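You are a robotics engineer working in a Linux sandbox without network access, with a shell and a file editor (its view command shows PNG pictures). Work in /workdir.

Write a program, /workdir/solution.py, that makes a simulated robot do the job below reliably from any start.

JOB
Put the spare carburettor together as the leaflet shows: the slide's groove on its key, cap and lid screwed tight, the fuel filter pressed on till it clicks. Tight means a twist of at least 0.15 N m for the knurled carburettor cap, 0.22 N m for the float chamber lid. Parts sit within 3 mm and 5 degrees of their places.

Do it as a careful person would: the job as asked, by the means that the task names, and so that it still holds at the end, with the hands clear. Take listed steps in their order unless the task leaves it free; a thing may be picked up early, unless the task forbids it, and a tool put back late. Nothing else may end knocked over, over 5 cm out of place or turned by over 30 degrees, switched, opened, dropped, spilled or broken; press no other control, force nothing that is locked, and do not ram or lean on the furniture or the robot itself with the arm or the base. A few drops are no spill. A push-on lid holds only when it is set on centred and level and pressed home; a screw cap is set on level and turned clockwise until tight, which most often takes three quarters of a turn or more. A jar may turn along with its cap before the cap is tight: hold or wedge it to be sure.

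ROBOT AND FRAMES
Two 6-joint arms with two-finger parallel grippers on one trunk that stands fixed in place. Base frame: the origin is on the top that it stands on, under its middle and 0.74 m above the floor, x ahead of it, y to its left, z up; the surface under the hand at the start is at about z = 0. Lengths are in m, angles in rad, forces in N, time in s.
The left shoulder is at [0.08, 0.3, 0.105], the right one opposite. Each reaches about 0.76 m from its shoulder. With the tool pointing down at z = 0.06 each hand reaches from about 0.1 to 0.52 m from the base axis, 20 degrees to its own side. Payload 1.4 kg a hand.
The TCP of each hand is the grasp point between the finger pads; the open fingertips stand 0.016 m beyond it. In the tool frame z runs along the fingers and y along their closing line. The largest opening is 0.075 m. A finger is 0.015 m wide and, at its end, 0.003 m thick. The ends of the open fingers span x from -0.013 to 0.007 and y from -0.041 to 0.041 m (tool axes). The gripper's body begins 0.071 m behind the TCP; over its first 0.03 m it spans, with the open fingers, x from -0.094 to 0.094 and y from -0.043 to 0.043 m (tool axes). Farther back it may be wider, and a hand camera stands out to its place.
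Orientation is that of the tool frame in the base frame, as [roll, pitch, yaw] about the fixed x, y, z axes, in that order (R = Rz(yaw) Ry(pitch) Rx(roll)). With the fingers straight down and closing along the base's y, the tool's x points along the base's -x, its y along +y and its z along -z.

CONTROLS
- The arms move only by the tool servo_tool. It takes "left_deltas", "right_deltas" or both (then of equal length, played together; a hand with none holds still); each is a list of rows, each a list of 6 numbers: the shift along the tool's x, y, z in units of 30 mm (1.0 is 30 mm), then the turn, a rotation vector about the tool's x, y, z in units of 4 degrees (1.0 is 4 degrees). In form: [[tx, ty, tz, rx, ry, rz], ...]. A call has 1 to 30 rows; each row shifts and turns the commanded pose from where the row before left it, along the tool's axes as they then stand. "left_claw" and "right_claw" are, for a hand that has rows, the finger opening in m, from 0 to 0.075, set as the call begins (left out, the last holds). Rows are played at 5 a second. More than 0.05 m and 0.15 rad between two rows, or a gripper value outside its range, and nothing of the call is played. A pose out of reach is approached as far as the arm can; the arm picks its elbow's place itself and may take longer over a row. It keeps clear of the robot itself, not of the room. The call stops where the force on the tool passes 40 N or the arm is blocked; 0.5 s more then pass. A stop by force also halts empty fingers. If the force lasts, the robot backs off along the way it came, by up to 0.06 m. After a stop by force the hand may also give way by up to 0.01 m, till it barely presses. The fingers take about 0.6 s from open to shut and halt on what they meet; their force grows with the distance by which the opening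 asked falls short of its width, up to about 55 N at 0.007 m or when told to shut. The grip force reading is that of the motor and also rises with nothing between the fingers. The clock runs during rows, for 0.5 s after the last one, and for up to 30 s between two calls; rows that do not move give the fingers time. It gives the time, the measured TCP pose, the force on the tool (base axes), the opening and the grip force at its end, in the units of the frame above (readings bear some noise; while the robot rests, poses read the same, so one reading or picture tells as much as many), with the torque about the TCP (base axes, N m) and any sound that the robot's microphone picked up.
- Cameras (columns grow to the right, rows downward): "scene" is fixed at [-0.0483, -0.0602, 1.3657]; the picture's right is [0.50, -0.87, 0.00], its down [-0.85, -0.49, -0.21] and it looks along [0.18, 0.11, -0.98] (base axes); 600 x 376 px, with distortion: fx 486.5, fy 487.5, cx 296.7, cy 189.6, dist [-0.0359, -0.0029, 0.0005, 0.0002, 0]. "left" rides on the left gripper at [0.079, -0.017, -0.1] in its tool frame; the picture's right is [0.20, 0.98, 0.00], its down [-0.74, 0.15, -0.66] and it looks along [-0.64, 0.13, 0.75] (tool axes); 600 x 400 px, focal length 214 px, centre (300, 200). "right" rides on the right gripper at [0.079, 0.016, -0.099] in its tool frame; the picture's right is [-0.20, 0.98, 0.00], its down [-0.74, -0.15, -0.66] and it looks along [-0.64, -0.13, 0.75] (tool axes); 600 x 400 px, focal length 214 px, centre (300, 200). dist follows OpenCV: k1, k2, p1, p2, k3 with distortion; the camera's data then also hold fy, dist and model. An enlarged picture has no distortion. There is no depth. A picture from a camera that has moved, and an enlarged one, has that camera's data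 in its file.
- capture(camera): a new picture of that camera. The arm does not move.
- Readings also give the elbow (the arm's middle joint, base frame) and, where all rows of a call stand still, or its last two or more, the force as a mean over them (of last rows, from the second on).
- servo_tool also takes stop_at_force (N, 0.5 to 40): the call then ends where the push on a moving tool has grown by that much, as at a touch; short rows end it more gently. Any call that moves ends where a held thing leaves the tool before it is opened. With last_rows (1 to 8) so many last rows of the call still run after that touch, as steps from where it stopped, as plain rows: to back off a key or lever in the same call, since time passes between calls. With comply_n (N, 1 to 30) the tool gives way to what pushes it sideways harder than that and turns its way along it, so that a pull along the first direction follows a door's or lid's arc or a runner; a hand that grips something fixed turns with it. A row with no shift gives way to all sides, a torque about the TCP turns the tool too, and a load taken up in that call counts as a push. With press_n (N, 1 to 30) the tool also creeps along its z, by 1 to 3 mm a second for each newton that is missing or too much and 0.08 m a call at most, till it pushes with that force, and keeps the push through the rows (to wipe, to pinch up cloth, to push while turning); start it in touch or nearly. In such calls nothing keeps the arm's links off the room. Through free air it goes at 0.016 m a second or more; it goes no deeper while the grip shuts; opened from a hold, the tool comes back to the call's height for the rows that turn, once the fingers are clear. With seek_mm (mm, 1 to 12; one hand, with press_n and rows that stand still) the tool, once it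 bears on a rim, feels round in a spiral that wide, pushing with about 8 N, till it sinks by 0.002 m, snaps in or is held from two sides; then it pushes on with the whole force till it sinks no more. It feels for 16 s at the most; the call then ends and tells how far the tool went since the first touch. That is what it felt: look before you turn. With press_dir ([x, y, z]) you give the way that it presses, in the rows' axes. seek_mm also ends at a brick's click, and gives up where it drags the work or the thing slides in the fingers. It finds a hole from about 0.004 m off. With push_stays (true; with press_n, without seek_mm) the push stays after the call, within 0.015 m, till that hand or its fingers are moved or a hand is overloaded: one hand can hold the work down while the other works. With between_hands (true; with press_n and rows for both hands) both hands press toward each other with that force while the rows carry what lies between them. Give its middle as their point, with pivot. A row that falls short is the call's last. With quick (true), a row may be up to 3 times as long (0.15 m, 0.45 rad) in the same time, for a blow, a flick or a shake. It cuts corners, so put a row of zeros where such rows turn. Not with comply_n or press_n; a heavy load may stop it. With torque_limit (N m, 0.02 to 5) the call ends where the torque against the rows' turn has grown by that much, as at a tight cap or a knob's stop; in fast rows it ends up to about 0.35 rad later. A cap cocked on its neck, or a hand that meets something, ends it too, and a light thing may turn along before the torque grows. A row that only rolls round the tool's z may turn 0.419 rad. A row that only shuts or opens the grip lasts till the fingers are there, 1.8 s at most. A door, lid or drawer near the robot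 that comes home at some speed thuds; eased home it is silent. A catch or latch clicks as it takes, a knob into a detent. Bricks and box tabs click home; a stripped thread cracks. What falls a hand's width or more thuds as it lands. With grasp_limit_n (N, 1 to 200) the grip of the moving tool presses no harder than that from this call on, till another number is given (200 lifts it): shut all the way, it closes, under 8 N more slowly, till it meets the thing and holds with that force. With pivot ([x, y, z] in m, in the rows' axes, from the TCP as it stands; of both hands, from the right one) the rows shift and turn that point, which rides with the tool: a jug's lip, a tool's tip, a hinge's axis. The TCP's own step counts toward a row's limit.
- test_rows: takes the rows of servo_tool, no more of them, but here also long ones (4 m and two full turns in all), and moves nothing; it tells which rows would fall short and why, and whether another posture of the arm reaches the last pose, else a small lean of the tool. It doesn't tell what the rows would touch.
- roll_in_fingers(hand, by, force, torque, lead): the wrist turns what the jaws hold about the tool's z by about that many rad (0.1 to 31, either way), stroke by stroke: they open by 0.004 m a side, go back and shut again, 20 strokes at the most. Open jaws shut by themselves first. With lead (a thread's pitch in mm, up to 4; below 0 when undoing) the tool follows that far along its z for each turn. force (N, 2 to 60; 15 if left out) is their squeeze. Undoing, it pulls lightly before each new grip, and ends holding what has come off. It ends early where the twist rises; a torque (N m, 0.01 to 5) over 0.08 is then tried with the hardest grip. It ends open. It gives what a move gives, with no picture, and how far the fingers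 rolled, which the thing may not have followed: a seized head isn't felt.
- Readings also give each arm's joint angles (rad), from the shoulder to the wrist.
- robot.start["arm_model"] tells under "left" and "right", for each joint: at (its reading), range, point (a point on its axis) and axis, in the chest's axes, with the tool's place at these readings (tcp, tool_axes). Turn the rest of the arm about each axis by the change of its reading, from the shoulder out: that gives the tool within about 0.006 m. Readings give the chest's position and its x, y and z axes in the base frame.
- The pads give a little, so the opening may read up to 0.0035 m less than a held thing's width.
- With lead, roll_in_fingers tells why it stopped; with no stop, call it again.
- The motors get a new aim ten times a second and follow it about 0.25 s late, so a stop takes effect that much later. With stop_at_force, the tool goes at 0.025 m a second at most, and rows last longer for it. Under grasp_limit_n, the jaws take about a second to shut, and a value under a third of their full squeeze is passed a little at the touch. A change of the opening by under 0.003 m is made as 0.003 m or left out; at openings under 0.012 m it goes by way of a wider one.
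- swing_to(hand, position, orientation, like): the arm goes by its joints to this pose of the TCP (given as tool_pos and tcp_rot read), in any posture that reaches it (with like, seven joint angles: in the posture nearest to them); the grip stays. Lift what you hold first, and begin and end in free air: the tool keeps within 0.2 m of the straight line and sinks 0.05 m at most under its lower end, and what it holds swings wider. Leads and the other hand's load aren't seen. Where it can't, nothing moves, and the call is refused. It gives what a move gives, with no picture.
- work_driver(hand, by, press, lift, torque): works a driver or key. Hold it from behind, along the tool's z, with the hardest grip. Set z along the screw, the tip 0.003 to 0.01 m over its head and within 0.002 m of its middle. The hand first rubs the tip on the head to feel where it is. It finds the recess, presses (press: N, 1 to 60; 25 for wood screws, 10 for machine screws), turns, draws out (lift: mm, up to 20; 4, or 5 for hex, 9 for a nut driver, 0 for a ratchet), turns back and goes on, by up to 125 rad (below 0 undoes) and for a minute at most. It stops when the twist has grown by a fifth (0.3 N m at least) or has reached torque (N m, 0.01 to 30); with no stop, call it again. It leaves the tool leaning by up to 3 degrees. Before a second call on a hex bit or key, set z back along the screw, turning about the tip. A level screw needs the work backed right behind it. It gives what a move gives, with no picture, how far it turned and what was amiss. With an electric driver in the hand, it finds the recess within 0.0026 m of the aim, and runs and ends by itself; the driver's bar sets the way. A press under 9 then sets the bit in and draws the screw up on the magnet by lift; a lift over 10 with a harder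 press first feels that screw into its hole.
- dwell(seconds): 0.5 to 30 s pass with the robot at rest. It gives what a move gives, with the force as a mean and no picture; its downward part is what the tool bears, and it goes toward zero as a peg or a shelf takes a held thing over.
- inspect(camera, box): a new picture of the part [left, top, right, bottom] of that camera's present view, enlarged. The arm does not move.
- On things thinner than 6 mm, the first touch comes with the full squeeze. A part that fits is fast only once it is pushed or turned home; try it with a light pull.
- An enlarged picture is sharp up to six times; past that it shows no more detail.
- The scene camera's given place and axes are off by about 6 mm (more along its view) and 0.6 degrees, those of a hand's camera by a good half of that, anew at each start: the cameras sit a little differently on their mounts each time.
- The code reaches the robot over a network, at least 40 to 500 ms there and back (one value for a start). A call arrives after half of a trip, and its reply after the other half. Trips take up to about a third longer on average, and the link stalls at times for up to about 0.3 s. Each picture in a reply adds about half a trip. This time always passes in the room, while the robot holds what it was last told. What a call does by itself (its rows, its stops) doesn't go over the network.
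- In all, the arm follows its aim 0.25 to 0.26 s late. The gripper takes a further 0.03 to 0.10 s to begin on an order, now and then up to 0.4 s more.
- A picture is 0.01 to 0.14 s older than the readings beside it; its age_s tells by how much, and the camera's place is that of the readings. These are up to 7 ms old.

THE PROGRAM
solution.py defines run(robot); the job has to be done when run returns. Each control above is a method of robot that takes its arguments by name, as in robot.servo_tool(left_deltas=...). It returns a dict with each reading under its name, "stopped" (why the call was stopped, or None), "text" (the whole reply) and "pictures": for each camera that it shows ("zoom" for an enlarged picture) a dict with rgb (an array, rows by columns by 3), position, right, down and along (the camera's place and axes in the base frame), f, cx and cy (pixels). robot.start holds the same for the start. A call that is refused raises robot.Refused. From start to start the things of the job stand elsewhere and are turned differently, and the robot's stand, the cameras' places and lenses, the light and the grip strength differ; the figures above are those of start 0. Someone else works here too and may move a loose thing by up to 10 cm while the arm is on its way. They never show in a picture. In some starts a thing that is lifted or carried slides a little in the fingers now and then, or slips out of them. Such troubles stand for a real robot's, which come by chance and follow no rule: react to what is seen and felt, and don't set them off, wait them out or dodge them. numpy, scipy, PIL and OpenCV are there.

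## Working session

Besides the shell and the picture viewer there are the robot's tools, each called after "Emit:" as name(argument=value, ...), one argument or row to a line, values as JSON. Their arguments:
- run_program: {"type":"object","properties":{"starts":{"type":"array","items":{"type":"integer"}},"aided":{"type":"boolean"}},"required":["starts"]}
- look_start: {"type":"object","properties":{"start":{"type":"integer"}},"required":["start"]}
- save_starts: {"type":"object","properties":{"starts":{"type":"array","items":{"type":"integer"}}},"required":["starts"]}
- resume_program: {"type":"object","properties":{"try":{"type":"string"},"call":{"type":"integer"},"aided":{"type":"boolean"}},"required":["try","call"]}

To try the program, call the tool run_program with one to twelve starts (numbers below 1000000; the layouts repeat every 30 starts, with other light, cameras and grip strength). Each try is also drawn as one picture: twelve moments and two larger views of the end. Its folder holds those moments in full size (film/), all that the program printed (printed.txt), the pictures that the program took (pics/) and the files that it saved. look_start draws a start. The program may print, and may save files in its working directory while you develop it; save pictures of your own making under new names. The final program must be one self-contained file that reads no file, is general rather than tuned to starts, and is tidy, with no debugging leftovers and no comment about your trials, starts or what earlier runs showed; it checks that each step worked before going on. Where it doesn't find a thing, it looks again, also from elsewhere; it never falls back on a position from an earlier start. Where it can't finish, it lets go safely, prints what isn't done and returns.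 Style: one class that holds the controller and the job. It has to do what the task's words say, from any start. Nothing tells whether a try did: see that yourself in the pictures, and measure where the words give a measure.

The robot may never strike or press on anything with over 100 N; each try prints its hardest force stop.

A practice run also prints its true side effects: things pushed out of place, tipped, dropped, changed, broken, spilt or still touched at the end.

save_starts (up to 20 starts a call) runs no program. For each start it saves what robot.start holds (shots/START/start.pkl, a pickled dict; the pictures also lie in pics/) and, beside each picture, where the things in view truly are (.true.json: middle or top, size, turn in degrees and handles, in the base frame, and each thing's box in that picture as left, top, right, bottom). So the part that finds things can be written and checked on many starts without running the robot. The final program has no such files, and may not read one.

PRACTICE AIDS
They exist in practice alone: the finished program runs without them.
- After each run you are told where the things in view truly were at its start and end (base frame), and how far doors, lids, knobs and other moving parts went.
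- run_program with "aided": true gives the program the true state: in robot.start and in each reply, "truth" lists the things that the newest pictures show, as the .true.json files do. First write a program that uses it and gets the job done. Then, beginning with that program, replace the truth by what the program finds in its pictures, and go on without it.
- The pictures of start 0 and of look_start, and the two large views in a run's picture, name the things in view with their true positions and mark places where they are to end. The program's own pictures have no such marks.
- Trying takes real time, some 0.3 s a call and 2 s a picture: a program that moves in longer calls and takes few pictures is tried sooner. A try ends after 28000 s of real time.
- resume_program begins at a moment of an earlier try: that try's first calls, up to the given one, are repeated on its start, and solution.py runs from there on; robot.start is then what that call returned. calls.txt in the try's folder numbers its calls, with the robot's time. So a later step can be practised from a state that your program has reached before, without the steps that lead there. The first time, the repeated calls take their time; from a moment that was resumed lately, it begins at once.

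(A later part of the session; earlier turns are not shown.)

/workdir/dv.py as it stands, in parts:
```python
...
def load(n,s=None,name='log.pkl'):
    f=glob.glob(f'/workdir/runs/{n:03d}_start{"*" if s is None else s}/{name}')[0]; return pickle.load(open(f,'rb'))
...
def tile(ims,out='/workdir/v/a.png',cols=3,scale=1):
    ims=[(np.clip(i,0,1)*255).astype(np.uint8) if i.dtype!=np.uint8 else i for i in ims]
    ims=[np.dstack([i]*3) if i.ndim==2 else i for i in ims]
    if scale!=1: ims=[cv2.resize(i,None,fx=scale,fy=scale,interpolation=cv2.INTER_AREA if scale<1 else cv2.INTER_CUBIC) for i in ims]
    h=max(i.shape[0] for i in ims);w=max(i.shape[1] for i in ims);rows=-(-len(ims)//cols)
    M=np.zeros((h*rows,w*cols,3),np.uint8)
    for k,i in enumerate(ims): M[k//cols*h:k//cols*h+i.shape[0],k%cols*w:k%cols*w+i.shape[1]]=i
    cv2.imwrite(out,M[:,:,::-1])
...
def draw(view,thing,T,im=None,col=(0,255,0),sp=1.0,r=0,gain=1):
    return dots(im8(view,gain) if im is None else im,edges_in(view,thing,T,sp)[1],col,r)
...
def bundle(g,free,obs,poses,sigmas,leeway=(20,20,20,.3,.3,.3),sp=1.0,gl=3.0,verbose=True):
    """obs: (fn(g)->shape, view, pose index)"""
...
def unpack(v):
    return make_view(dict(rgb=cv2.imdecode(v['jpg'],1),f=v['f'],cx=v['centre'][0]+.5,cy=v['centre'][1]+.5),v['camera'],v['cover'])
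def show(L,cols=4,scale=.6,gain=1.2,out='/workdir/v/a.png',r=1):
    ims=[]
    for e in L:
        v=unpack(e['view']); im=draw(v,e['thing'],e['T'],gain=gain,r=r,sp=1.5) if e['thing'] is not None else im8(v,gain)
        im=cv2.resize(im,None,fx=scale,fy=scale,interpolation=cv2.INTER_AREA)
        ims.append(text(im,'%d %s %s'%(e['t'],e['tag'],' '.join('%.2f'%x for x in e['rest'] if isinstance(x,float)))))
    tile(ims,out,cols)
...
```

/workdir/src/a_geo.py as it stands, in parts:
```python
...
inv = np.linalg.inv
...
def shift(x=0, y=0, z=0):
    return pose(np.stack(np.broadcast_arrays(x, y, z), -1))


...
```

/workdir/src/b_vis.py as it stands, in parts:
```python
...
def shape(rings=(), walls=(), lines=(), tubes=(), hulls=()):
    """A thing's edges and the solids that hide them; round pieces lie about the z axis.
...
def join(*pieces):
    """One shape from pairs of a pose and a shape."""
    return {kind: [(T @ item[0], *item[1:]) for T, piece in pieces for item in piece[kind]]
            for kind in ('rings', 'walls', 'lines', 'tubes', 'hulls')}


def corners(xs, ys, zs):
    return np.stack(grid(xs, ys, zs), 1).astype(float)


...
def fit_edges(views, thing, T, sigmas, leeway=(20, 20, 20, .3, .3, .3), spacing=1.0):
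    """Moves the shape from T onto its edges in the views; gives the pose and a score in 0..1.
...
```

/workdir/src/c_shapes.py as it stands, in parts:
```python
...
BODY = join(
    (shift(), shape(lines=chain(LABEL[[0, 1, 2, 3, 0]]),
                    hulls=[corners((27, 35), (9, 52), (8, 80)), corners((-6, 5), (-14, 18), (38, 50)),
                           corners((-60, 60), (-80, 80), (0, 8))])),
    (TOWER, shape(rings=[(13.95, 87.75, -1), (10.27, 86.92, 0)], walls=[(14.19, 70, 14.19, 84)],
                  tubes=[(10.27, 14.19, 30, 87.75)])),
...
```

```bash
cd /workdir && cat src/k_core.py devtail.py mk.sh x2.py
```

```text
class Assembler:
    """The controller of both arms, what they know of the table, and the job."""

    HANDS = {'left': 1, 'right': -1}

    def __init__(self, robot):
        self.robot, self.state = robot, robot.start
        self.arms = {}
        for hand in self.HANDS:
            arm = build_arm(robot.start['arm_model'][hand], robot.start['chest position'])
            picture = robot.start['pictures'][hand]
            camera = pose(1000 * np.array(picture['position']),
                          np.array([picture[k] for k in ('right', 'down', 'along')]).T)
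            arm.update(mount=from_six(to_six(inv(self.reading(hand)) @ camera)),
                       aim=self.reading(hand), sightings=[], load=None)
            self.arms[hand] = arm
        self.body = None
        self.things = {'leaflet': (shift(385, 40), join((shift(0, -150), LEAFLET), (shift(0, 150), LEAFLET)))}

    # -------------------------------------------------------------- readings

    def reading(self, hand):
        return pose(1000 * np.array(self.state[hand + '_tool_pos']),
                    Rotation.from_euler('xyz', self.state[hand + '_tcp_rot']).as_matrix())

    def angles(self, hand):
        return angles_of(self.arms[hand], self.reading(hand))

    def tool(self, hand):
        """Where the tool truly is, as far as the arm's errors are known."""
        return tool_at(self.arms[hand], self.angles(hand), self.arms[hand]['errors'])

    def gap(self, hand):
        return 1000 * self.state[hand + '_finger_gap']

    # -------------------------------------------------------------- moving

    def play(self, hand, way, wait=1, gap=None, **options):
        """Sends the tool through the poses, given as read; False if it didn't get through."""
        arm = self.arms[hand]
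        way = np.concatenate([[arm['aim']], np.reshape(way, (-1, 4, 4))])
        way = np.concatenate([way] + [way[-1:]] * wait)
        rows = (to_six(inv(way[:-1]) @ way[1:]) / np.repeat([30, 4 * DEG], 3)).round(5).tolist()
        if gap is not None:
            options[hand + '_claw'] = float(np.clip(gap, 0, 75)) / 1000
        for first in range(0, len(rows), 30):
            self.state = self.robot.servo_tool(**{hand + '_deltas': rows[first:first + 30]}, **options)
            if self.state['stopped'] or 'out of reach' in self.state['text']:
                arm['aim'] = self.reading(hand)
                return False
        arm['aim'] = way[-1]
        return True

    def follow(self, hand, way, **options):
        """Takes the tool through the true poses."""
        arm = self.arms[hand]
        return self.play(hand, tool_at(arm, solve(arm, way)), **options)

    def line(self, hand, goal, step=15.0, **options):
        """Takes the tool straight to the true pose, by that many mm a row."""
        self.arms[hand]['aim'] = self.reading(hand)
        here = self.tool(hand)
        move = to_six(inv(here) @ goal)
        n = int(max(norm(move[:3]), 200 * norm(move[3:])) / step) + 1
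        return self.follow(hand, between(here, goal, n), **options)

    def set_gap(self, hand, gap, **options):
        self.play(hand, [], wait=4, gap=gap, **options)

    def obstacles(self, hand, without=()):
        """All that this hand has to keep clear of, but the table and its own upper arm."""
        pieces = [item for name, item in self.things.items() if name not in without]
        pieces.append((shift(), shape(tubes=[(0, 45, 0, 1200)])))
        for other, arm in self.arms.items():
            pieces.append((shift(*arm['links'][0, :2]), shape(tubes=[(0, 55, 0, 140)])))
            if other != hand:
                shoulder, elbow = self.upper_arm(other, self.angles(other))
                P = np.vstack([place(self.tool(other), gripper_points(self.gap(other))), shoulder, elbow])
                ways = unit(corners((-1, 0, 1), (-1, 0, 1), (-1, 0, 1)))
                pieces.append((shift(), shape(hulls=[P[(P @ ways.T).argmax(0)] + 25 * ways])))
        return join(*pieces)

    def upper_arm(self, hand, q):
        base, offset, upper = self.arms[hand]['links'][:3]
        shoulder = pose(base) @ turn(Z, q[..., 0]) @ pose(offset)
        return shoulder[..., :3, 3], (shoulder @ turn(Y, q[..., 1]) @ pose(upper))[..., :3, 3]

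    def room(self, hand, q, points, solid, floor=0.0):
        """Clearance of these points of the tool at each set of joint angles."""
        arm = self.arms[hand]
        P = place(tool_at(arm, q, arm['errors']), points)
        shoulder, elbow = (joint[..., None, :] for joint in self.upper_arm(hand, q))
        along = np.clip(((P - shoulder) * (elbow - shoulder)).sum(-1) / arm['links'][2, 0] ** 2, 0, 1)
        own = norm(P - shoulder - along[..., None] * (elbow - shoulder), axis=-1).min(-1) - 38
        return np.minimum(np.minimum(own, P[..., 2].min(-1) - floor), clearance(solid, P))

    def carried_points(self, hand):
        points, load = gripper_points(self.gap(hand)), self.arms[hand]['load']
        return points if load is None else np.vstack([points, place(load['grip'], load['points'])])

    def travel(self, hand, goal):
        """Goes to the joint angles through free air, high over whatever may stand on the table."""
        arm, start = self.arms[hand], self.angles(hand)
        points, solid = self.carried_points(hand), self.obstacles(hand)
        lifts = np.zeros((5, 6))
        lifts[:, 1:4] = (0, 0, 0), (-.15, 0, 0), (-.3, 0, 0), (-.5, .3, .1), (-.7, .3, .2)
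        low, high = arm['limits'][:, 0] + 0.03, arm['limits'][:, 1] - 0.03
        ways = []
        for i, j in zip(*grid(range(5), range(5))):
            stops = [start] + [np.clip(q + lifts[k], low, high) for q, k in ((start, i), (goal, j)) if k]
            ways.append(np.vstack([np.linspace(a, b, int(norm((b - a) / (.05, .05, .06, .1, .1, .13))) + 2)[1:]
                                   for a, b in chain(stops + [goal])]))
        best, best_cost = None, np.inf
        for way in sorted(ways, key=len):
            if len(way) >= best_cost:
                break
            room = self.room(hand, way, points, solid)
            height = place(tool_at(arm, way, arm['errors']), points)[..., 2].min(-1)
            cost = len(way) + (np.maximum(25 - room, 0) ** 2).sum() / 20 + np.maximum(65 - height, 0).sum() / 4
            if room.min() > min(3, room[0] - 0.5, room[-1] - 0.5) and cost < best_cost:
                best, best_cost = way, cost
        arm['aim'] = self.reading(hand)
        return best is not None and self.play(hand, tool_at(arm, best), wait=2)

    def park(self, hand):
        arm = self.arms[hand]
        side = self.HANDS[hand]
        goal = shift(*arm['links'][0, :2]) @ turn(Z, 0.3 * side) @ shift(250, 0, 200) @ turn(Y, -0.3) @ DOWN
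        return self.travel(hand, solve(arm, goal))

    def feasible(self, hand, goals, gap, least, floor=0.0, without=(), slack=0.04):
        """Joint angles for the tool poses, and which of them can be taken with that clearance."""
        q = solve(self.arms[hand], goals)
        good = joint_room(self.arms[hand], q) > slack
        good[good] = self.room(hand, q[good], gripper_points(gap), self.obstacles(hand, without), floor) > least
        return q, good

    # -------------------------------------------------------------- seeing

    def view(self, hand, points=None, margin=0.0, box=None):
        """A picture of the hand's camera, enlarged to the points if any are given."""
        arm = self.arms[hand]
        camera = self.tool(hand) @ arm['mount']
        if points is not None:
            whole = self.robot.start['pictures'][hand]
            uv = project(dict(camera=camera, f=whole['f'], centre=np.array([300, 200])), points)
            margin *= whole['f'] / norm(points.mean(0) - camera[:3, 3])
            half = np.clip(((np.ptp(uv, axis=0) / 2 + margin) / (3, 2)).max(), 17, 100)
            half = round(half) * np.array([3, 2])
            middle = np.clip(((uv.min(0) + uv.max(0)) / 2).round(), half, (600, 400) - half)
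            box = np.r_[middle - half, middle + half]
        if box is None:
            picture = self.robot.capture(camera=hand)['pictures'][hand]
        else:
            picture = self.robot.inspect(camera=hand, box=[int(b) for b in box])['pictures']['zoom']
        return make_view(picture, camera, join((self.tool(hand), gripper_cover(self.gap(hand)))))

    def find_mount(self, hand):
        """Corrects the camera's place on the hand by the fingers' outlines at two openings."""
        arm = self.arms[hand]
        views, edges = [], []
        for gap in (70, 35, 0):
            self.set_gap(hand, gap)
            for box in ((195, 135, 405, 275), (255, 145, 345, 205))[:1 if gap > 40 else 2]:
                views.append(dict(self.view(hand, box=box), camera=arm['mount'], cover=shape()))
                edges.append(finger_edges(self.gap(hand)))
        guesses = [shift(x * 0.75, y, x * 0.65) for x, y in zip(*grid((-5, 0, 5), (-4, 0, 4)))]
        fits = [fit_edges(views, edges, T, (2, 1.5, 1, .6, .4, .3), (4, 4, 4, .004, .004, .004)) for T in guesses]
        T, score = max(fits, key=lambda fit: fit[1])
        arm['mount'] = inv(T) @ arm['mount']
        return score

    def note_sighting(self, hand, seen, known):
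        """Adds a sighting of a thing whose pose is known, and fits the arm's errors anew."""
        arm = self.arms[hand]
        seen = inv(self.tool(hand)) @ seen
        spread = np.repeat([0.4, 0.003], 3) * max(1, norm(seen[:3, 3] - arm['mount'][:3, 3]) / 180) ** 2
        arm['sightings'].append((self.angles(hand), seen, known, spread))
        arm['errors'] = fit_errors(arm, arm['sightings'])

    def framed(self, hand, tools, points, border):
        """From which of the tool poses the camera has all the points in its picture."""
        Q = place(inv(tools @ self.arms[hand]['mount']), points)
        uv = Q[..., :2] / np.maximum(Q[..., 2:], 1) * self.robot.start['pictures'][hand]['f']
        behind_fingers = uv[..., 1] > np.abs(uv[..., 0]) - 20 - border
        return ((np.abs(uv) < np.array([300, 200]) - border).all(-1) & ~behind_fingers).all(-1)

    def sight_body(self, hand, guess):
        """Finds the body by its colours, then by its edges; gives the best guess of its pose."""
        sightings = len(self.arms[hand]['sightings'])
        view = self.view(hand, place(guess, np.vstack([PLATE, (0, 30, 90)])), 10 if sightings > 2 else 40)
        starts, pixels = [guess] if sightings else [], plate_pixels(view, guess[:3, 3])
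        if pixels is not None:
            rough = [guess]
            if self.body is None:
                middle, size, angle = cv2.minAreaRect(np.float32(ground(view, pixels, 5)[:, :2]))
                yaw = angle * DEG + PI / 2 * (size[0] > size[1])
                rough = [shift(*middle) @ turn(Z, yaw + half) for half in (0, PI)]
                guess = shift(*middle)
            starts += [fit_edges([mask_view(view, pixels)], PLATE_RIM, T, (30, 20, 12, 8, 5, 3, 2),
                                 (10, 10, 10, .02, .02, .1), 4)[0] for T in rough]
        fits = [fit_edges([view], BODY, start, (3, 2.5, 2, 1.5, 1, 1, .6, .5, .4)) for start in starts]
        T, score = max(fits, key=lambda fit: fit[1], default=(guess, 0.0))
        self.debug('body', view, BODY, T, score, to_six(inv(guess) @ T) * [1, 1, 1, 57, 57, 57], np.array([f[1] for f in fits]))
        if score < 0.48:
            return guess
        if self.body is None:
            self.body = shift(*T[:2, 3]) @ turn(Z, np.arctan2(T[1, 0], T[0, 0]))
            self.things['body'] = (self.body, BODY)
        self.note_sighting(hand, T @ shift(z=55), self.body @ shift(z=55))
        return self.body

    def calibrate(self, hand):
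        """Learns the arm's errors by looking at the carburettor body from many postures."""
        arm = self.arms[hand]
        guess = shift(215, 25) if self.body is None else self.body
        yaw, lean, side, back, height = grid(np.arange(-180, 180, 15) * DEG, np.arange(-20, 31, 10) * DEG,
                                             np.array([-20, 0, 20]) * DEG, (0, 30, 60), (90, 130, 170))
        tried = np.zeros((0, 6))
        while len(arm['sightings']) < 9 and len(tried) < 18:
            bearing = np.arctan2(*(guess[:3, 3] - arm['links'][0])[1::-1])
            goals = (shift(*guess[:2, 3], 40) @ turn(Z, bearing + yaw) @ turn(Y, -lean) @ turn(X, side)
                     @ shift(-back, 0, height) @ DOWN)
            fresh = len(arm['sightings']) < 3
            keep = self.framed(hand, goals, place(guess, np.vstack([PLATE, (0, 30, 70)])), 18 if fresh else 4)
            q, good = self.feasible(hand, goals[keep], 0, 25, 90 if self.body is not None else 125, slack=0.06)
            novelty = norm((q[:, None] - tried) * (1, 2, 2, 2, 1.5, 0.7), axis=2).min(1, initial=9)
            if not arm['sightings']:
                novelty = np.minimum(novelty, 0.5) + (height / 300 - np.abs(side) - 0.3 * np.abs(yaw))[keep]
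            if not good.any():
                break
            tried = np.vstack([tried, q[np.where(good, novelty, -np.inf).argmax()]])
            if self.travel(hand, tried[-1]):
                guess = self.sight_body(hand, guess)
        if len(arm['sightings']) < 4:
            raise RuntimeError(f'the {hand} camera does not find the carburettor body')

    def look_at(self, hand, point, reach, floor, way=0.0):
        """Takes the camera to where it has the point before the fingers, about reach mm off.

        way: how far the view should come from the side rather than from the arm's base.
        """
        yaw, lean, far = grid(np.arange(-180, 180, 15) * DEG, np.arange(-10, 46, 5) * DEG, (0.8, 1, 1.2))
        bearing = np.arctan2(*(point - self.arms[hand]['links'][0])[1::-1])
        goals = pose(point) @ turn(Z, bearing + yaw) @ turn(Y, -lean) @ shift(-5, 0, reach * far) @ DOWN
        q, good = self.feasible(hand, goals, self.gap(hand), 15, floor)
        cost = 0.3 * np.abs(wrap(yaw - way)) + np.abs(lean) + np.abs(far - 1)
        return any(self.travel(hand, q[k]) for k in np.flatnonzero(good)[np.argsort(cost[good])][:3])


# ---- development only
import pickle, time as _time
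np.set_printoptions(precision=2, suppress=True, linewidth=200)
LOG=[]
def pack(view):
    return dict(jpg=cv2.imencode('.png',(view['rgb']*255+.5).astype(np.uint8))[1],**{k:v for k,v in view.items() if k not in('rgb','soft')})
def _debug(self,tag,view=None,thing=None,T=None,*rest):
    print('%5.0f'%self.state['time_s'],tag,*['%.2f'%r if isinstance(r,float) else r for r in rest])
    if view is not None:
        LOG.append(dict(tag=tag,view=pack(view),thing=thing,T=T,rest=rest,t=self.state['time_s'],truth=dict(TRUTH),body=self.body,tools={h:self.tool(h) for h in self.arms},gaps={h:self.gap(h) for h in self.arms}))
Assembler.debug=_debug
TRUTH={}
def watch(robot):
    def wrapped(f,name):
        def g(**kw):
            r=f(**kw)
            for t in r.get('truth') or []: TRUTH[t['name']]=t
            if r.get('stopped') or 'out of reach' in r['text']: print('   !',name,r.get('stopped'),[l for l in r['text'].split('\n') if 'reach' in l])
            return r
        return g
    class R: pass
    w=R(); w.start=robot.start; w.Refused=robot.Refused
    for t in robot.start.get('truth') or []: TRUTH[t['name']]=t
    for n in('servo_tool','capture','inspect','dwell','roll_in_fingers','test_rows','swing_to'): setattr(w,n,wrapped(getattr(robot,n),n))
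    return w
def dump(a):
    pickle.dump(dict(log=LOG,arms=a.arms,body=a.body,truth=TRUTH,things=a.things,extra={k:v for k,v in a.__dict__.items() if k not in('robot','state','arms','body','things')}),open('log.pkl','wb'))
#!/bin/bash
cd /workdir; cat src/*.py devtail.py $1 > solution.py; python3 -c "import ast;ast.parse(open('/workdir/solution.py').read())"
NAMES={'left':['throttle slide','jet needle','slide spring','knurled carburettor cap'],'right':['brass float','red fibre washer','float chamber lid','fuel filter']}
def run(robot):
    a=Assembler(watch(robot)); import io,contextlib
    buf=io.StringIO()
    try:
      with contextlib.redirect_stdout(buf):
        for h in a.HANDS: a.park(h)
        for h,sg in a.HANDS.items():
            m=a.arms[h]['mount']; sc=a.find_mount(h); print('mount',sc,to_six(m@inv(a.arms[h]['mount']))*[1,1,1,57,57,57])
            a.calibrate(h)
            t=TRUTH['carburettor leaflet']; a.things['leaflet']=(pose(np.array(t['centre'])*[1000,1000,0])@turn(Z,(t['yaw']+90)*DEG)@shift(-100),LEAFLET)
            for r,b in((190,-45),(290,-50),(400,-35),(400,-5),(290,-5),(400,22),(290,35),(190,35)):
                p=np.r_[60+r*np.cos(b*DEG),sg*(300+r*np.sin(b*DEG)),0]
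                if a.look_at(h,p,170,90):
                    a.debug('survey '+h,a.view(h,box=(90,0,510,280)))
                    if b in(-35,-45): a.debug('wide '+h,a.view(h))
                else: print('no survey pose',p)
            for n in NAMES[h]:
                if n not in TRUTH: continue
                c=np.array(TRUTH[n]['centre'])*1000; a.set_gap(h,75 if n[0] in 'rk' or 'lid' in n else 45)
                for way,reach in((-1.2,55),(0.3,50),(1.5,45)):
                    p=c.copy(); p[2]=TRUTH[n]['foot_top_z'][1]*1000-5
                    if a.look_at(h,p,reach,max(40,p[2]+15),way): a.debug(n,a.view(h,c[None],48))
                    else: print('no look pose',n)
            a.park(h)
    finally:
        dump(a); open('out.txt','w').write(buf.getvalue())
        print(*[l for l in buf.getvalue().split('\n') if l.startswith(('no','   !'))],[len(x['sightings']) for x in a.arms.values()],sum('body' in l for l in buf.getvalue().split('\n')))
```

```bash
cd /workdir && cat dv.py pm.py t5.py t6.py t4.py; cat shots/0/pics/*scene.true.json | head -c 5000; ls runs
```

```text
# offline helpers
import pickle,glob,os,sys,json,time
for f in sorted(glob.glob('/workdir/src/[a-h]_*.py')): exec(compile(open(f).read(),f,'exec'))
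np.set_printoptions(precision=2,suppress=True,linewidth=200)
def load(n,s=None,name='log.pkl'):
    f=glob.glob(f'/workdir/runs/{n:03d}_start{"*" if s is None else s}/{name}')[0]; return pickle.load(open(f,'rb'))
def cam_of(p): return from_six(to_six(pose(1000*np.array(p['position']),np.array([p['right'],p['down'],p['along']]).T)))
def read_of(r,h): return pose(1000*np.array(r[h+'_tool_pos']),Rotation.from_euler('xyz',r[h+'_tcp_rot']).as_matrix())
def tile(ims,out='/workdir/v/a.png',cols=3,scale=1):
    ims=[(np.clip(i,0,1)*255).astype(np.uint8) if i.dtype!=np.uint8 else i for i in ims]
    ims=[np.dstack([i]*3) if i.ndim==2 else i for i in ims]
    if scale!=1: ims=[cv2.resize(i,None,fx=scale,fy=scale,interpolation=cv2.INTER_AREA if scale<1 else cv2.INTER_CUBIC) for i in ims]
    h=max(i.shape[0] for i in ims);w=max(i.shape[1] for i in ims);rows=-(-len(ims)//cols)
    M=np.zeros((h*rows,w*cols,3),np.uint8)
    for k,i in enumerate(ims): M[k//cols*h:k//cols*h+i.shape[0],k%cols*w:k%cols*w+i.shape[1]]=i
    cv2.imwrite(out,M[:,:,::-1])
def im8(view,gain=1): return (np.clip(view['rgb']*gain,0,1)*255).astype(np.uint8)
def dots(im,uv,col=(0,255,0),r=0):
    for u,v in uv:
        if abs(u)<1e4 and abs(v)<1e4:
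            if r==0:
                if 0<=round(v)<im.shape[0] and 0<=round(u)<im.shape[1]: im[round(v),round(u)]=col
            else: cv2.circle(im,(int(round(u*8)),int(round(v*8))),int(r*8),col,-1,cv2.LINE_AA,3)
    return im
def draw(view,thing,T,im=None,col=(0,255,0),sp=1.0,r=0,gain=1):
    return dots(im8(view,gain) if im is None else im,edges_in(view,thing,T,sp)[1],col,r)
def text(im,s,y=14): cv2.putText(im,s,(3,y),0,0.5,(255,255,0),1,cv2.LINE_AA); return im
def bundle(g,free,obs,poses,sigmas,leeway=(20,20,20,.3,.3,.3),sp=1.0,gl=3.0,verbose=True):
    """obs: (fn(g)->shape, view, pose index)"""
    g=dict(g); nf=len(free); n=nf+6*len(poses); start=[T.copy() for T in poses]; g0=np.array([g[f] for f in free])
    stiff=np.r_[np.full(nf,1/gl**2),np.tile(1/np.array(leeway,float)**2,len(poses))]
    from scipy.spatial import cKDTree
    for sg in sigmas:
        A=[];r=[];W=[]
        for fn,view,k in obs:
            T=poses[k]; m=fn(g); P,miss,ch,w=edge_terms(view,m,T,sg,sp)
            if len(P)==0: continue
            a=np.zeros((len(P),n)); eye=place(inv(T),[view['camera'][:3,3]])[0]
            for i,f in enumerate(free):
                m2=dict(fn({**g,f:g[f]+.02}),tubes=[],hulls=[]); Q,D=outline(m2,eye,sp); Q=place(T,Q); D=D@T[:3,:3].T
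                j=cKDTree(Q).query(P)[1]; d=Q[j]-P; d-=D[j]*(d*D[j]).sum(1)[:,None]; d[norm(d,axis=1)>0.1]=0
                a[:,i]=(d*ch).sum(1)/.02
            a[:,nf+6*k:nf+6*k+6]=np.c_[ch,np.cross(P-T[:3,3],ch)]
            from scipy import sparse
            A.append(sparse.csr_matrix(a));r.append(miss);W.append(w)
        A=sparse.vstack(A).tocsr();r=np.concatenate(r);W=np.concatenate(W);d=np.zeros(n)
        gone=np.r_[np.array([g[f] for f in free])-g0,np.concatenate([np.r_[T[:3,3]-S[:3,3],to_six(T@inv(S))[3:]] for T,S in zip(poses,start)])]
        for _ in range(6):
            w=W/(1+4*(r-A@d)**2); H=(A.T@A.multiply(w[:,None])).toarray()+np.diag(stiff); d=np.linalg.solve(H,A.T@(w*r)-stiff*gone)
        for i,f in enumerate(free): g[f]+=d[i]
        for k,T in enumerate(poses):
            e=d[nf+6*k:nf+6*k+6]; poses[k]=pose(T[:3,3]+e[:3],from_six(e)[:3,:3]@T[:3,:3])
    if verbose:
        sd=np.sqrt(np.diag(inv(H)))[:nf]; print('score %.2f'%w.mean(),' '.join('%s=%.2f(%.2f)'%(f,g[f],s) for f,s in zip(free,sd)))
    return g
def unpack(v):
    return make_view(dict(rgb=cv2.imdecode(v['jpg'],1),f=v['f'],cx=v['centre'][0]+.5,cy=v['centre'][1]+.5),v['camera'],v['cover'])
def show(L,cols=4,scale=.6,gain=1.2,out='/workdir/v/a.png',r=1):
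    ims=[]
    for e in L:
        v=unpack(e['view']); im=draw(v,e['thing'],e['T'],gain=gain,r=r,sp=1.5) if e['thing'] is not None else im8(v,gain)
        im=cv2.resize(im,None,fx=scale,fy=scale,interpolation=cv2.INTER_AREA)
        ims.append(text(im,'%d %s %s'%(e['t'],e['tag'],' '.join('%.2f'%x for x in e['rest'] if isinstance(x,float)))))
    tile(ims,out,cols)
SHORT=dict(slide='throttle slide',needle='jet needle',spring='slide spring',cap='knurled carburettor cap',float='brass float',washer='red fibre washer',lid='float chamber lid',filter='fuel filter')
def true_at(e,name):
    t=e['truth'][name]; c=np.array(e['truth']['spare carburettor']['centre'])*[1000,1000,0]
    return place(e['body'],[np.array(t['centre'])*1000-c])[0],t
def closeups(name,run=12):
    out=[]
    for f in sorted(glob.glob(f'/workdir/runs/{run:03d}_start*/log.pkl')):
        s=int(f.split('start')[1].split('/')[0])
        out+=[dict(e,s=s) for e in pickle.load(open(f,'rb'))['log'] if e['tag']==SHORT.get(name,name)]
    return out
from dv import *
def m_slide(g):
    w=g['gw']; x=-np.sqrt(g['rw']**2-w*w); d=-g['gd']
    return shape(rings=[(g['ro'],g['zo'],0),(g['ri'],g['zi'],0),(g['rb'],g['zb'],0)],walls=[(g['rw'],1,g['rw'],33)],
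      lines=chain([(x,w,.5),(x,w,33.8),(d,w,33.8),(d,-w,33.8),(x,-w,33.8),(x,-w,.5)]),tubes=[(6.3,g['rw'],0,33.8),(1.6,g['rw'],0,6)])
def m_cap(g):
    return shape(rings=[(g['rt'],g['zt'],0),(g['ro'],g['zo'],-1),(g['rb'],0,0),(g['ra'],g['za'],0),(g['rh'],g['za'],0),(g['rx'],g['zx'],0)],walls=[(g['rw'],1,g['rw'],11),(g['rs'],16,g['rs'],22)],
      tubes=[(0,16.8,0,g['zo']),(0,15.5,0,g['zt']),(0,5,12,g['zx']),(0,3,12,g['za'])])
def m_lid(g):
    return shape(rings=[(g['rt'],g['zt'],1),(g['ro'],g['zo'],0),(g['rb'],0,0),(g['ra'],g['za'],0),(g['rc'],g['zc'],-1),(g['rx'],g['zx'],0)],walls=[(g['rw'],1,g['rw'],11),(g['rs'],17,g['rs'],25)],
      tubes=[(0,24.6,0,g['zo']),(0,23,0,g['zt']),(0,6,12,g['zx']),(0,2.7,12,g['za'])])
def m_float(g):
    return shape(rings=[(g['rt'],g['zt'],0),(g['ro'],g['zo'],0),(g['rm'],g['zm'],0),(g['rb'],g['zb'],0),(g['ra'],36,0),(g['rh'],36,0),(g['rs'],g['zt'],0)],walls=[(g['rw'],3,g['rw'],22),(g['rs'],27,g['rs'],35)],
      tubes=[(0,g['rb'],g['zb'],g['zo']),(0,14,0,g['zt']),(0,4.4,20,36)])
def m_filter(g):
    return shape(rings=[(g['rs'],0,0),(g['rs'],g['z1'],0),(g['r1'],g['z1'],0),(g['rw'],g['z2'],0),(g['rr'],g['z3'],0),(g['rr'],g['z4'],0),(g['rw'],g['z5'],0),(g['r1'],g['z6'],0),(g['rt'],g['z7'],0)],
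      walls=[(g['rs'],.5,g['rs'],13),(g['rw'],17,g['rw'],25),(g['rw'],29,g['rw'],37),(g['rt'],41,g['rt'],48),(g['r1'],g['z1'],g['rw'],g['z2']),(g['rw'],g['z5'],g['r1'],g['z6'])],
      tubes=[(0,g['rs'],0,20),(0,g['r1'],g['z1'],g['z6']),(0,g['rw'],g['z2'],g['z5']),(0,g['rr'],g['z3'],g['z4']),(0,g['rt'],30,g['z7'])])
def m_washer(g):
    return shape(rings=[(g['ro'],2,-1),(g['ro'],0,1),(g['ri'],2,1),(g['ri'],0,-1)],tubes=[(g['ri'],g['ro'],0,2)])
def m_spring(g):
    return shape(rings=[(g['r'],g['z0'],0),(g['r'],g['z1'],0)],walls=[(g['rw'],1,g['rw'],25)],tubes=[(0,g['r'],g['z0'],g['z1'])])
def m_needle(g):
    b=g['b']; e=b-2.5; c=g['c']; z=g['zt']; L=[]
    for k in range(4):
        R=turn(Z,k*PI/2); L+=[place(R,[(b,-e,z),(b,e,z)]),place(R,[(b,-e,-2),(b,e,-2)])]
    return join((shift(),shape(rings=[(g['rt'],44,0),(g['ro'],g['zo'],0)],walls=[(g['ro'],34.5,g['ro'],42.5)],lines=L,tubes=[(0,3.5,30,g['zo'])],hulls=[corners((-b,b),(-b,b),(-2,z))])))
G=dict(slide=dict(ro=9.65,zo=33.8,ri=6.75,zi=33.9,rb=9.8,zb=.8,rw=9.82,gw=1.9,gd=7.6),cap=dict(rt=15.9,zt=14,ro=16.9,zo=13,rb=16.9,ra=3.4,za=26,rh=1.4,rx=5.4,zx=16,rw=16.95,rs=3.3),
 lid=dict(rt=23.4,zt=13,ro=24.6,zo=11.8,rb=24.9,ra=2.1,za=26,rc=2.9,zc=25.1,rx=6.3,zx=15.6,rw=24.9,rs=2.95),float=dict(rt=14,zt=26.2,ro=16,zo=24.1,rm=16.5,zm=14.2,rb=16,zb=2,ra=4.2,rh=1.86,rs=4.6,rw=16.05),
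 filter=dict(rs=5.8,z1=13,r1=7.8,rw=9.8,z2=15,rr=10.5,z3=22.3,z4=25.3,z5=36,z6=38,rt=3,z7=49),washer=dict(ro=25.5,ri=21.7),spring=dict(r=5.9,z0=.3,z1=25.7,rw=5.9),needle=dict(b=9.5,c=9,zt=34,rt=2.5,ro=3.5,zo=43))
MID=dict(slide=17,cap=13,lid=13,float=18,filter=24.5,washer=1,spring=13,needle=22)
FN={n:globals()['m_'+n] for n in G}
def spring_view(v,c):
    red,blue=hues(v); P=patches(blue-red>0.35,30); u=project(v,c)
    P=[p for p in P if norm(p.mean(0)-u)<25*v['f']/170]
    return mask_view(v,np.vstack(P)) if P else v

NOTCH=shape(lines=chain([(-9.5,1.9,33.8),(-7.6,1.9,33.8),(-7.6,-1.9,33.8),(-9.5,-1.9,33.8)]))
def find_groove(v,T):
    return slide_about(v,join((shift(),NOTCH),(shift(),NOTCH)),T@turn(Z,np.arange(0,360,3)*DEG),0.25,0.2)[0]
from pm import *
out={}
for n in sys.argv[1:]:
    g=G[n]; fn=FN[n]; obs=[];poses=[];t0=time.time(); scs=[]
    for e in closeups(n):
        v=unpack(e['view']); c,t=true_at(e,SHORT[n]); yaw=np.arange(0,360,15)*DEG
        if n=='spring': v=spring_view(v,c)
        if t['tilt']<3: R=turn(Z,np.array([t['yaw']*DEG]))
        else: R=turn(Z,np.arange(0,360,5)*DEG)@turn(Y,t['tilt']*DEG)
        if n=='slide' and (t['tilt']>3 or e['s']==2): continue
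        gs=slide_about(v,fn(g),pose(c)@R@shift(z=-MID[n]),10)
        fits=[fit_edges([v],fn(g),T,(1.2,1,.7,.5,.4,.3),(4,4,2,*[.03 if t['tilt']<3 else .1]*2,.3),0.6) for T in gs[:3]]
        if not fits: continue
        T,sc=max(fits,key=lambda f:f[1])
        if n=='slide':
            T2=find_groove(v,T); T,sc=fit_edges([v],fn(g),T2,(.4,.3,.25),(4,4,2,.03,.03,.3),0.6); print(e['s'],'groove',round(np.degrees(wrap(np.arctan2(T[1,0],T[0,0])-np.arctan2(e['body'][1,0],e['body'][0,0])-t['yaw']*DEG)),1),end='; ')
        scs.append(sc)
        if sc>.36:
            mid=place(T,[(0,0,MID[n])])[0]; obs.append((fn,v,len(poses))); 
            # prior: true height and tilt
            ray=mid-v['camera'][:3,3]; T=pose(ray*(c[2]-mid[2])/ray[2])@T
            if t['tilt']<3: T=pose(place(T,[(0,0,MID[n])])[0])@turn(Z,np.arctan2(T[1,0],T[0,0]))@shift(z=-MID[n])
            poses.append(T)
    print(n,np.array(scs),time.time()-t0)
    start=[T.copy() for T in poses]
    fixed=dict(slide=['zo'],cap=['za'],lid=['za'],needle=['c']).get(n,[])
    g=bundle(g,[f for f in g if f not in fixed],obs,poses,[1,.8,.6,.5,.4,.3,.3,.25],(4,4,1.5,.015,.015,.3),sp=.6,gl=1.5)
    d=np.array([np.r_[T[2,3]-S[2,3],57*to_six(T@inv(S))[3:5]] for T,S in zip(poses,start)]); print('dz,tilt',d.mean(0),d.std(0))
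    pickle.dump((g,poses),open(f'v/m_{n}.pkl','wb'))
    for k in (1,len(obs)//2,len(obs)-2):
        v=obs[k][1]; u=project(v,place(poses[k],[(0,0,MID[n])]))[0]; w=260 if n in('lid','washer','filter') else 190
        v2=dict(v,rgb=cv2.resize(cv2.getRectSubPix(v['rgb'],(w,w),tuple(map(float,u))),(380,380),interpolation=cv2.INTER_CUBIC),f=v['f']*380/w,centre=(v['centre']-u)*380/w+189.5)
        out[n,k]=draw(v2,fn(g),poses[k],gain=1.3,r=.9,sp=1.3)
tile(list(out.values()),cols=6,scale=.8)
from dv import *
sc=np.array([.98,1,1.02,1.04]); tot=np.zeros(len(sc))
for f in sorted(glob.glob('runs/012_*/log.pkl')):
    D=pickle.load(open(f,'rb'))
    for h,arm in D['arms'].items():
        cs=[]
        for s in sc:
            S=[]
            for q,seen,known,sp in arm['sightings']:
                Xc=inv(arm['mount'])@seen; Xc[:3,3]*=s; S.append((q,arm['mount']@Xc,known,sp))
            E=fit_errors(arm,S); q,seen,known,sp=(np.array(p) for p in zip(*S))
            m=to_six(inv(known)@tool_at(arm,q,E)@seen)/sp; cs.append((m**2).sum()+((E/ERROR_SIZE)**2).sum())
        cs=np.array(cs); tot+=cs; p=np.polyfit(sc,cs,2); print(f[5:17],h,cs,'%.3f'%(-p[1]/2/p[0]), 'base',arm['errors'][0,:3])
p=np.polyfit(sc,tot,2); print(-p[1]/2/p[0],p[0]**-.5)
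from dv import *
ims=[]
for s in(0,19,1):
    D=load(12,s); B=D['body']; print(s,B[:2,3],np.degrees(np.arctan2(B[1,0],B[0,0])),D['truth']['spare carburettor']['centre'])
    x,y=np.meshgrid(np.arange(520,-330,-2.),np.arange(700,-760,-2.),indexing='ij'); P=place(B,np.stack([x,y,0*x],-1).reshape(-1,3))
    best=np.full(len(P),1e9); M=np.zeros((len(P),3),np.float32); cnt=np.zeros(len(P))
    st=pickle.load(open(f'shots/{s}/start.pkl','rb'))
    for e in D['log']:
        if not e['tag'].startswith(('survey','wide')): continue
        v=unpack(e['view']); ok=in_sight(v,P); d=norm(P-v['camera'][:3,3],axis=1)/v['f']
        if e['tag'][0]=='s': cnt+=ok
        c=sample(v['rgb'],project(v,P).reshape(x.shape+(2,))).reshape(-1,3); u=ok&(d<best); M[u]=c[u]; best[u]=d[u]
    im=(np.clip(M.reshape(x.shape+(3,))*1.3,0,1)*255).astype(np.uint8); im[10::50,::3]=(0,255,0); im[::3,0::50]=(0,255,0)
    ims+=[im,np.dstack([cnt.reshape(x.shape)/4]*3)]
tile(ims,cols=2)
{"time_s": 0.0, "things": [{"name": "spare carburettor", "centre": [0.285, 0.077, 0.046], "size": [0.16, 0.12, 0.092], "yaw": -90.0, "tilt": 0, "foot_top_z": [0.0, 0.092], "box": [277, 143, 343, 203]}, {"name": "throttle slide", "centre": [0.207, 0.473, 0.017], "size": [0.02, 0.02, 0.034], "yaw": -106.0, "tilt": 0, "foot_top_z": [0.0, 0.034], "box": [174, 124, 184, 135]}, {"name": "jet needle", "centre": [0.385, 0.297, 0.033], "size": [0.007, 0.007, 0.044], "yaw": -90.0, "tilt": 0, "foot_top_z": [0.011, 0.055]}, {"name": "slide spring", "centre": [0.391, 0.221, 0.005], "size": [0.012, 0.012, 0.026], "yaw": -11.0, "tilt": 90, "foot_top_z": [-0.002, 0.013], "box": [280, 116, 289, 124]}, {"name": "brass float", "centre": [0.197, -0.235, 0.018], "size": [0.034, 0.034, 0.036], "yaw": -164.0, "tilt": 0, "foot_top_z": [0.0, 0.036], "box":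 [386, 246, 399, 259]}, {"name": "red fibre washer", "centre": [0.3, -0.233, 0.018], "size": [0.051, 0.051, 0.002], "yaw": -90.0, "tilt": 0, "foot_top_z": [0.017, 0.019], "box": [400, 211, 418, 230]}, {"name": "float chamber lid", "centre": [0.405, -0.192, 0.022], "size": [0.051, 0.051, 0.026], "yaw": -144.0, "tilt": 0, "foot_top_z": [0.009, 0.035], "box": [403, 173, 421, 191]}, {"name": "fuel filter", "centre": [0.461, -0.055, 0.01], "size": [0.02, 0.02, 0.049], "yaw": -133.0, "tilt": 90, "foot_top_z": [0.0, 0.02], "box": [374, 136, 383, 152]}, {"name": "slide parts board", "centre": [0.345, 0.342, 0.023], "size": [0.2, 0.19, 0.045], "yaw": -90.0, "tilt": 0, "foot_top_z": [0.0, 0.045], "box": [210, 80, 286, 155]}, {"name": "float parts board", "centre": [0.345, -0.188, 0.01], "size": [0.2, 0.19, 0.019], "yaw": -90.0, "tilt": 0, "foot_top_z": [0.0, 0.019], "box": [356, 156, 445, 245]}, {"name": "carburettor leaflet", "centre": [0.614, 0.039, 0.133], "size": [0.42, 0.193, 0.265], "yaw": -95.0, "tilt": 0, "foot_top_z": [0.0, 0.265], "box": [298, -6, 474, 150]}]}002_start0
003_start0
004_start0
005_start0
005_start1
005_start5
006_start0
006_start1
006_start3
007_start1
008_start10
009_start10
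010_start0
010_start12
011_start12
012_start0
012_start1
012_start13
012_start14
012_start19
012_start2
012_start3
012_start9
```

View /workdir/start0/pics/000_scene.png

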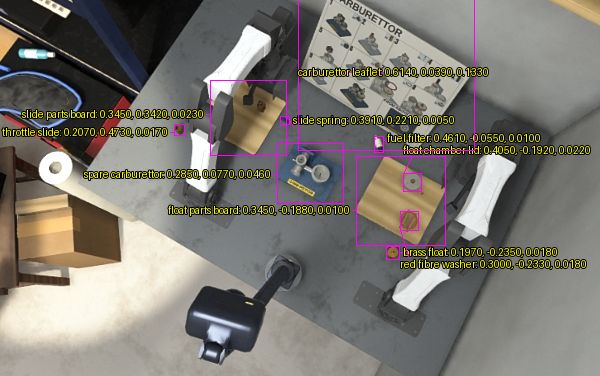

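```bash
cd /workdir && cat > t7.py <<'E'
from dv import *
D=load(12,0); L=[e for e in D['log'] if e['tag']=='body']
print(len(L)); show(L[:6],cols=3,scale=.8,r=0)
E
python3 t7.py; ls v pics start0 start0/pics | head -80
```

```text
21
pics:

start0:
pics

start0/pics:
000_left.json
000_left.png
000_right.json
000_right.png
000_scene.json
000_scene.png

v:
a.png
b.png
c.png
d5.pkl
d5b.pkl
fing.pkl
fing2.pkl
g.pkl
g1.pkl
g2.pkl
g3.pkl
m_cap.pkl
m_filter.pkl
m_float.pkl
m_lid.pkl
m_needle.pkl
m_slide.pkl
m_spring.pkl
m_washer.pkl
x4.pkl
```

View /workdir/v/a.png

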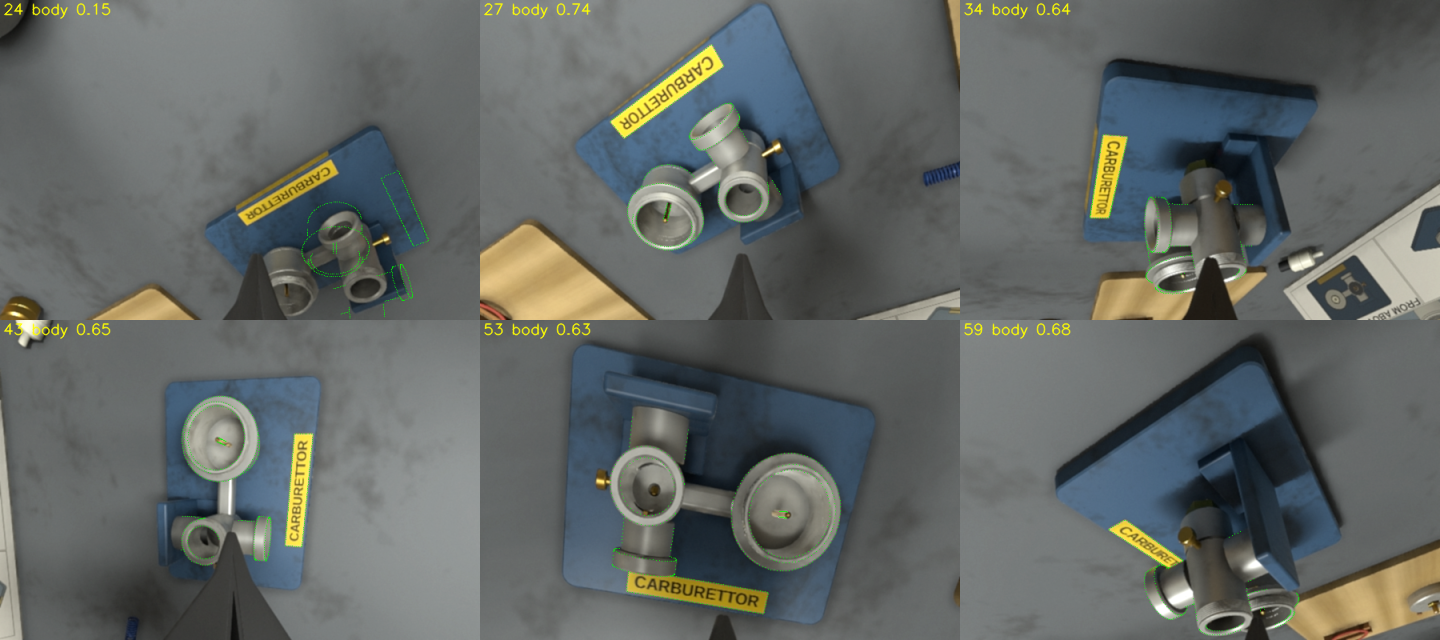

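```bash
cd /workdir && cat > t8.py <<'E'
from dv import *
# plate dims in the present model scale
def m(g):
    a,b,c,d=g['x0'],g['x1'],g['y0'],g['y1']; L=[]
    for z in (g['zt'],g['zb']):
        L+=[((a,c+10,z),(a,d-10,z)),((b,c+10,z),(b,d-10,z)),((a+10,c,z),(b-10,c,z)),((a+10,d,z),(b-10,d,z))]
    return join((shift(),BODY),(shift(),shape(lines=L,hulls=[corners((a,b),(c,d),(g['zb'],g['zt']))])))
obs=[];poses=[]
for s in (0,1,3,9,13):
    for e in load(12,s)['log']:
        if e['tag']=='body' and e['rest'][0]>.6:
            obs.append((m,unpack(e['view']),len(poses))); poses.append(e['T'])
g=dict(x0=-61,x1=61,y0=-81.5,y1=81.5,zt=6.5,zb=-4)
g=bundle(g,list(g),obs[::2],poses,[1.5,1,.7,.5,.4],(.5,.5,.5,.003,.003,.003),sp=2)
ims=[draw(o[1],m(g),poses[o[2]],gain=1.4,sp=2) for o in obs[::2][2:6]]
tile(ims,cols=2)
E
python3 t8.py
```

```text
score 0.61 x0=-59.83(0.02) x1=59.01(0.06) y0=-79.97(0.03) y1=79.87(0.03) zt=7.39(0.04) zb=-3.65(0.05)
```

View /workdir/v/a.png

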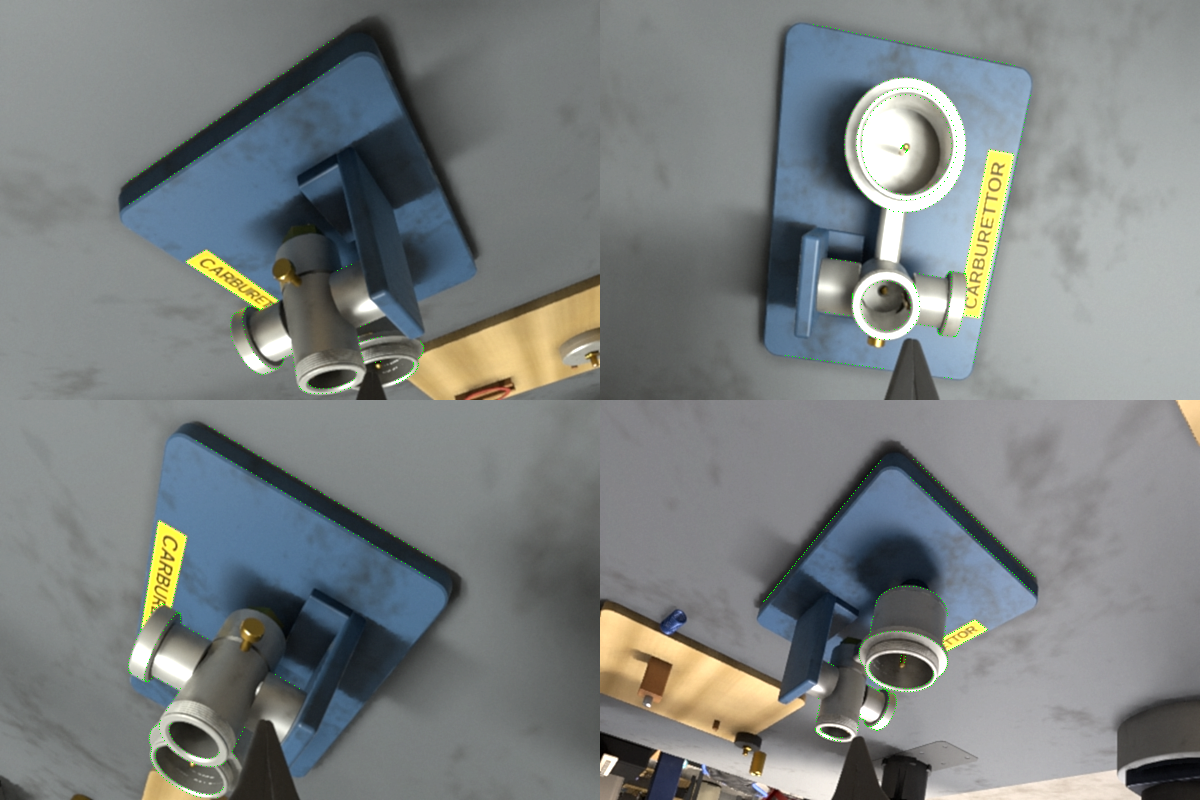

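```bash
cd /workdir && cat > t9.py <<'E'
from dv import *
a,b,c,d=-59.83,59.01,-79.97,79.87;L=[]
for z in (7.39,-3.65):
    L+=[((a,c+10,z),(a,d-10,z)),((b,c+10,z),(b,d-10,z)),((a+10,c,z),(b-10,c,z)),((a+10,d,z),(b-10,d,z))]
M=join((shift(),BODY),(shift(),shape(lines=L,hulls=[corners((a,b),(c,d),(-3.65,7.39))])))
ks=np.array([.96,.98,1,1.02,1.04])
for s in (0,1,3,9):
    D=load(12,s); E=[e for e in D['log'] if e['tag']=='body' and e['rest'][0]>.5]
    for part in (E[:9],E[9:]):
        sc=[]
        for e in part:
            v=unpack(e['view']); row=[]
            for k in ks:
                v2=dict(v,f=v['f']*k); Xc=inv(v['camera'])@e['T']@shift(z=50); Xc[2,3]*=k
                row.append(fit_edges([v2],M,v['camera']@Xc@shift(z=-50),(1,.7,.5,.4,.4),spacing=1.5)[1])
            sc.append(row)
        sc=np.mean(sc,0); p=np.polyfit(ks,sc,2); print(s,sc*100,'%.3f'%(-p[1]/2/p[0]))
    st=pickle.load(open(f'shots/{s}/start.pkl','rb')); print({h:(st['pictures'][h]['f'],st['pictures'][h]['cx']) for h in('left','right')})
E
python3 t9.py
```

```text
0 [54.41 57.3  58.77 56.98 52.51] 0.997
0 [56.34 58.46 59.17 56.4  54.23] 0.993
{'left': (214.2, 300.0), 'right': (214.2, 300.0)}
1 [55.5  60.58 63.21 60.37 56.65] 1.001
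1 [55.57 58.21 59.03 57.73 54.91] 0.998
{'left': (214.2, 300.0), 'right': (214.2, 300.0)}
3 [56.34 58.75 60.07 58.88 54.97] 0.998
3 [59.69 62.19 62.25 59.24 56.84] 0.991
{'left': (214.2, 300.0), 'right': (214.2, 300.0)}
9 [57.91 60.99 63.09 60.97 56.11] 0.997
9 [53.54 55.1  55.98 55.01 52.05] 0.996
{'left': (214.2, 300.0), 'right': (214.2, 300.0)}
```

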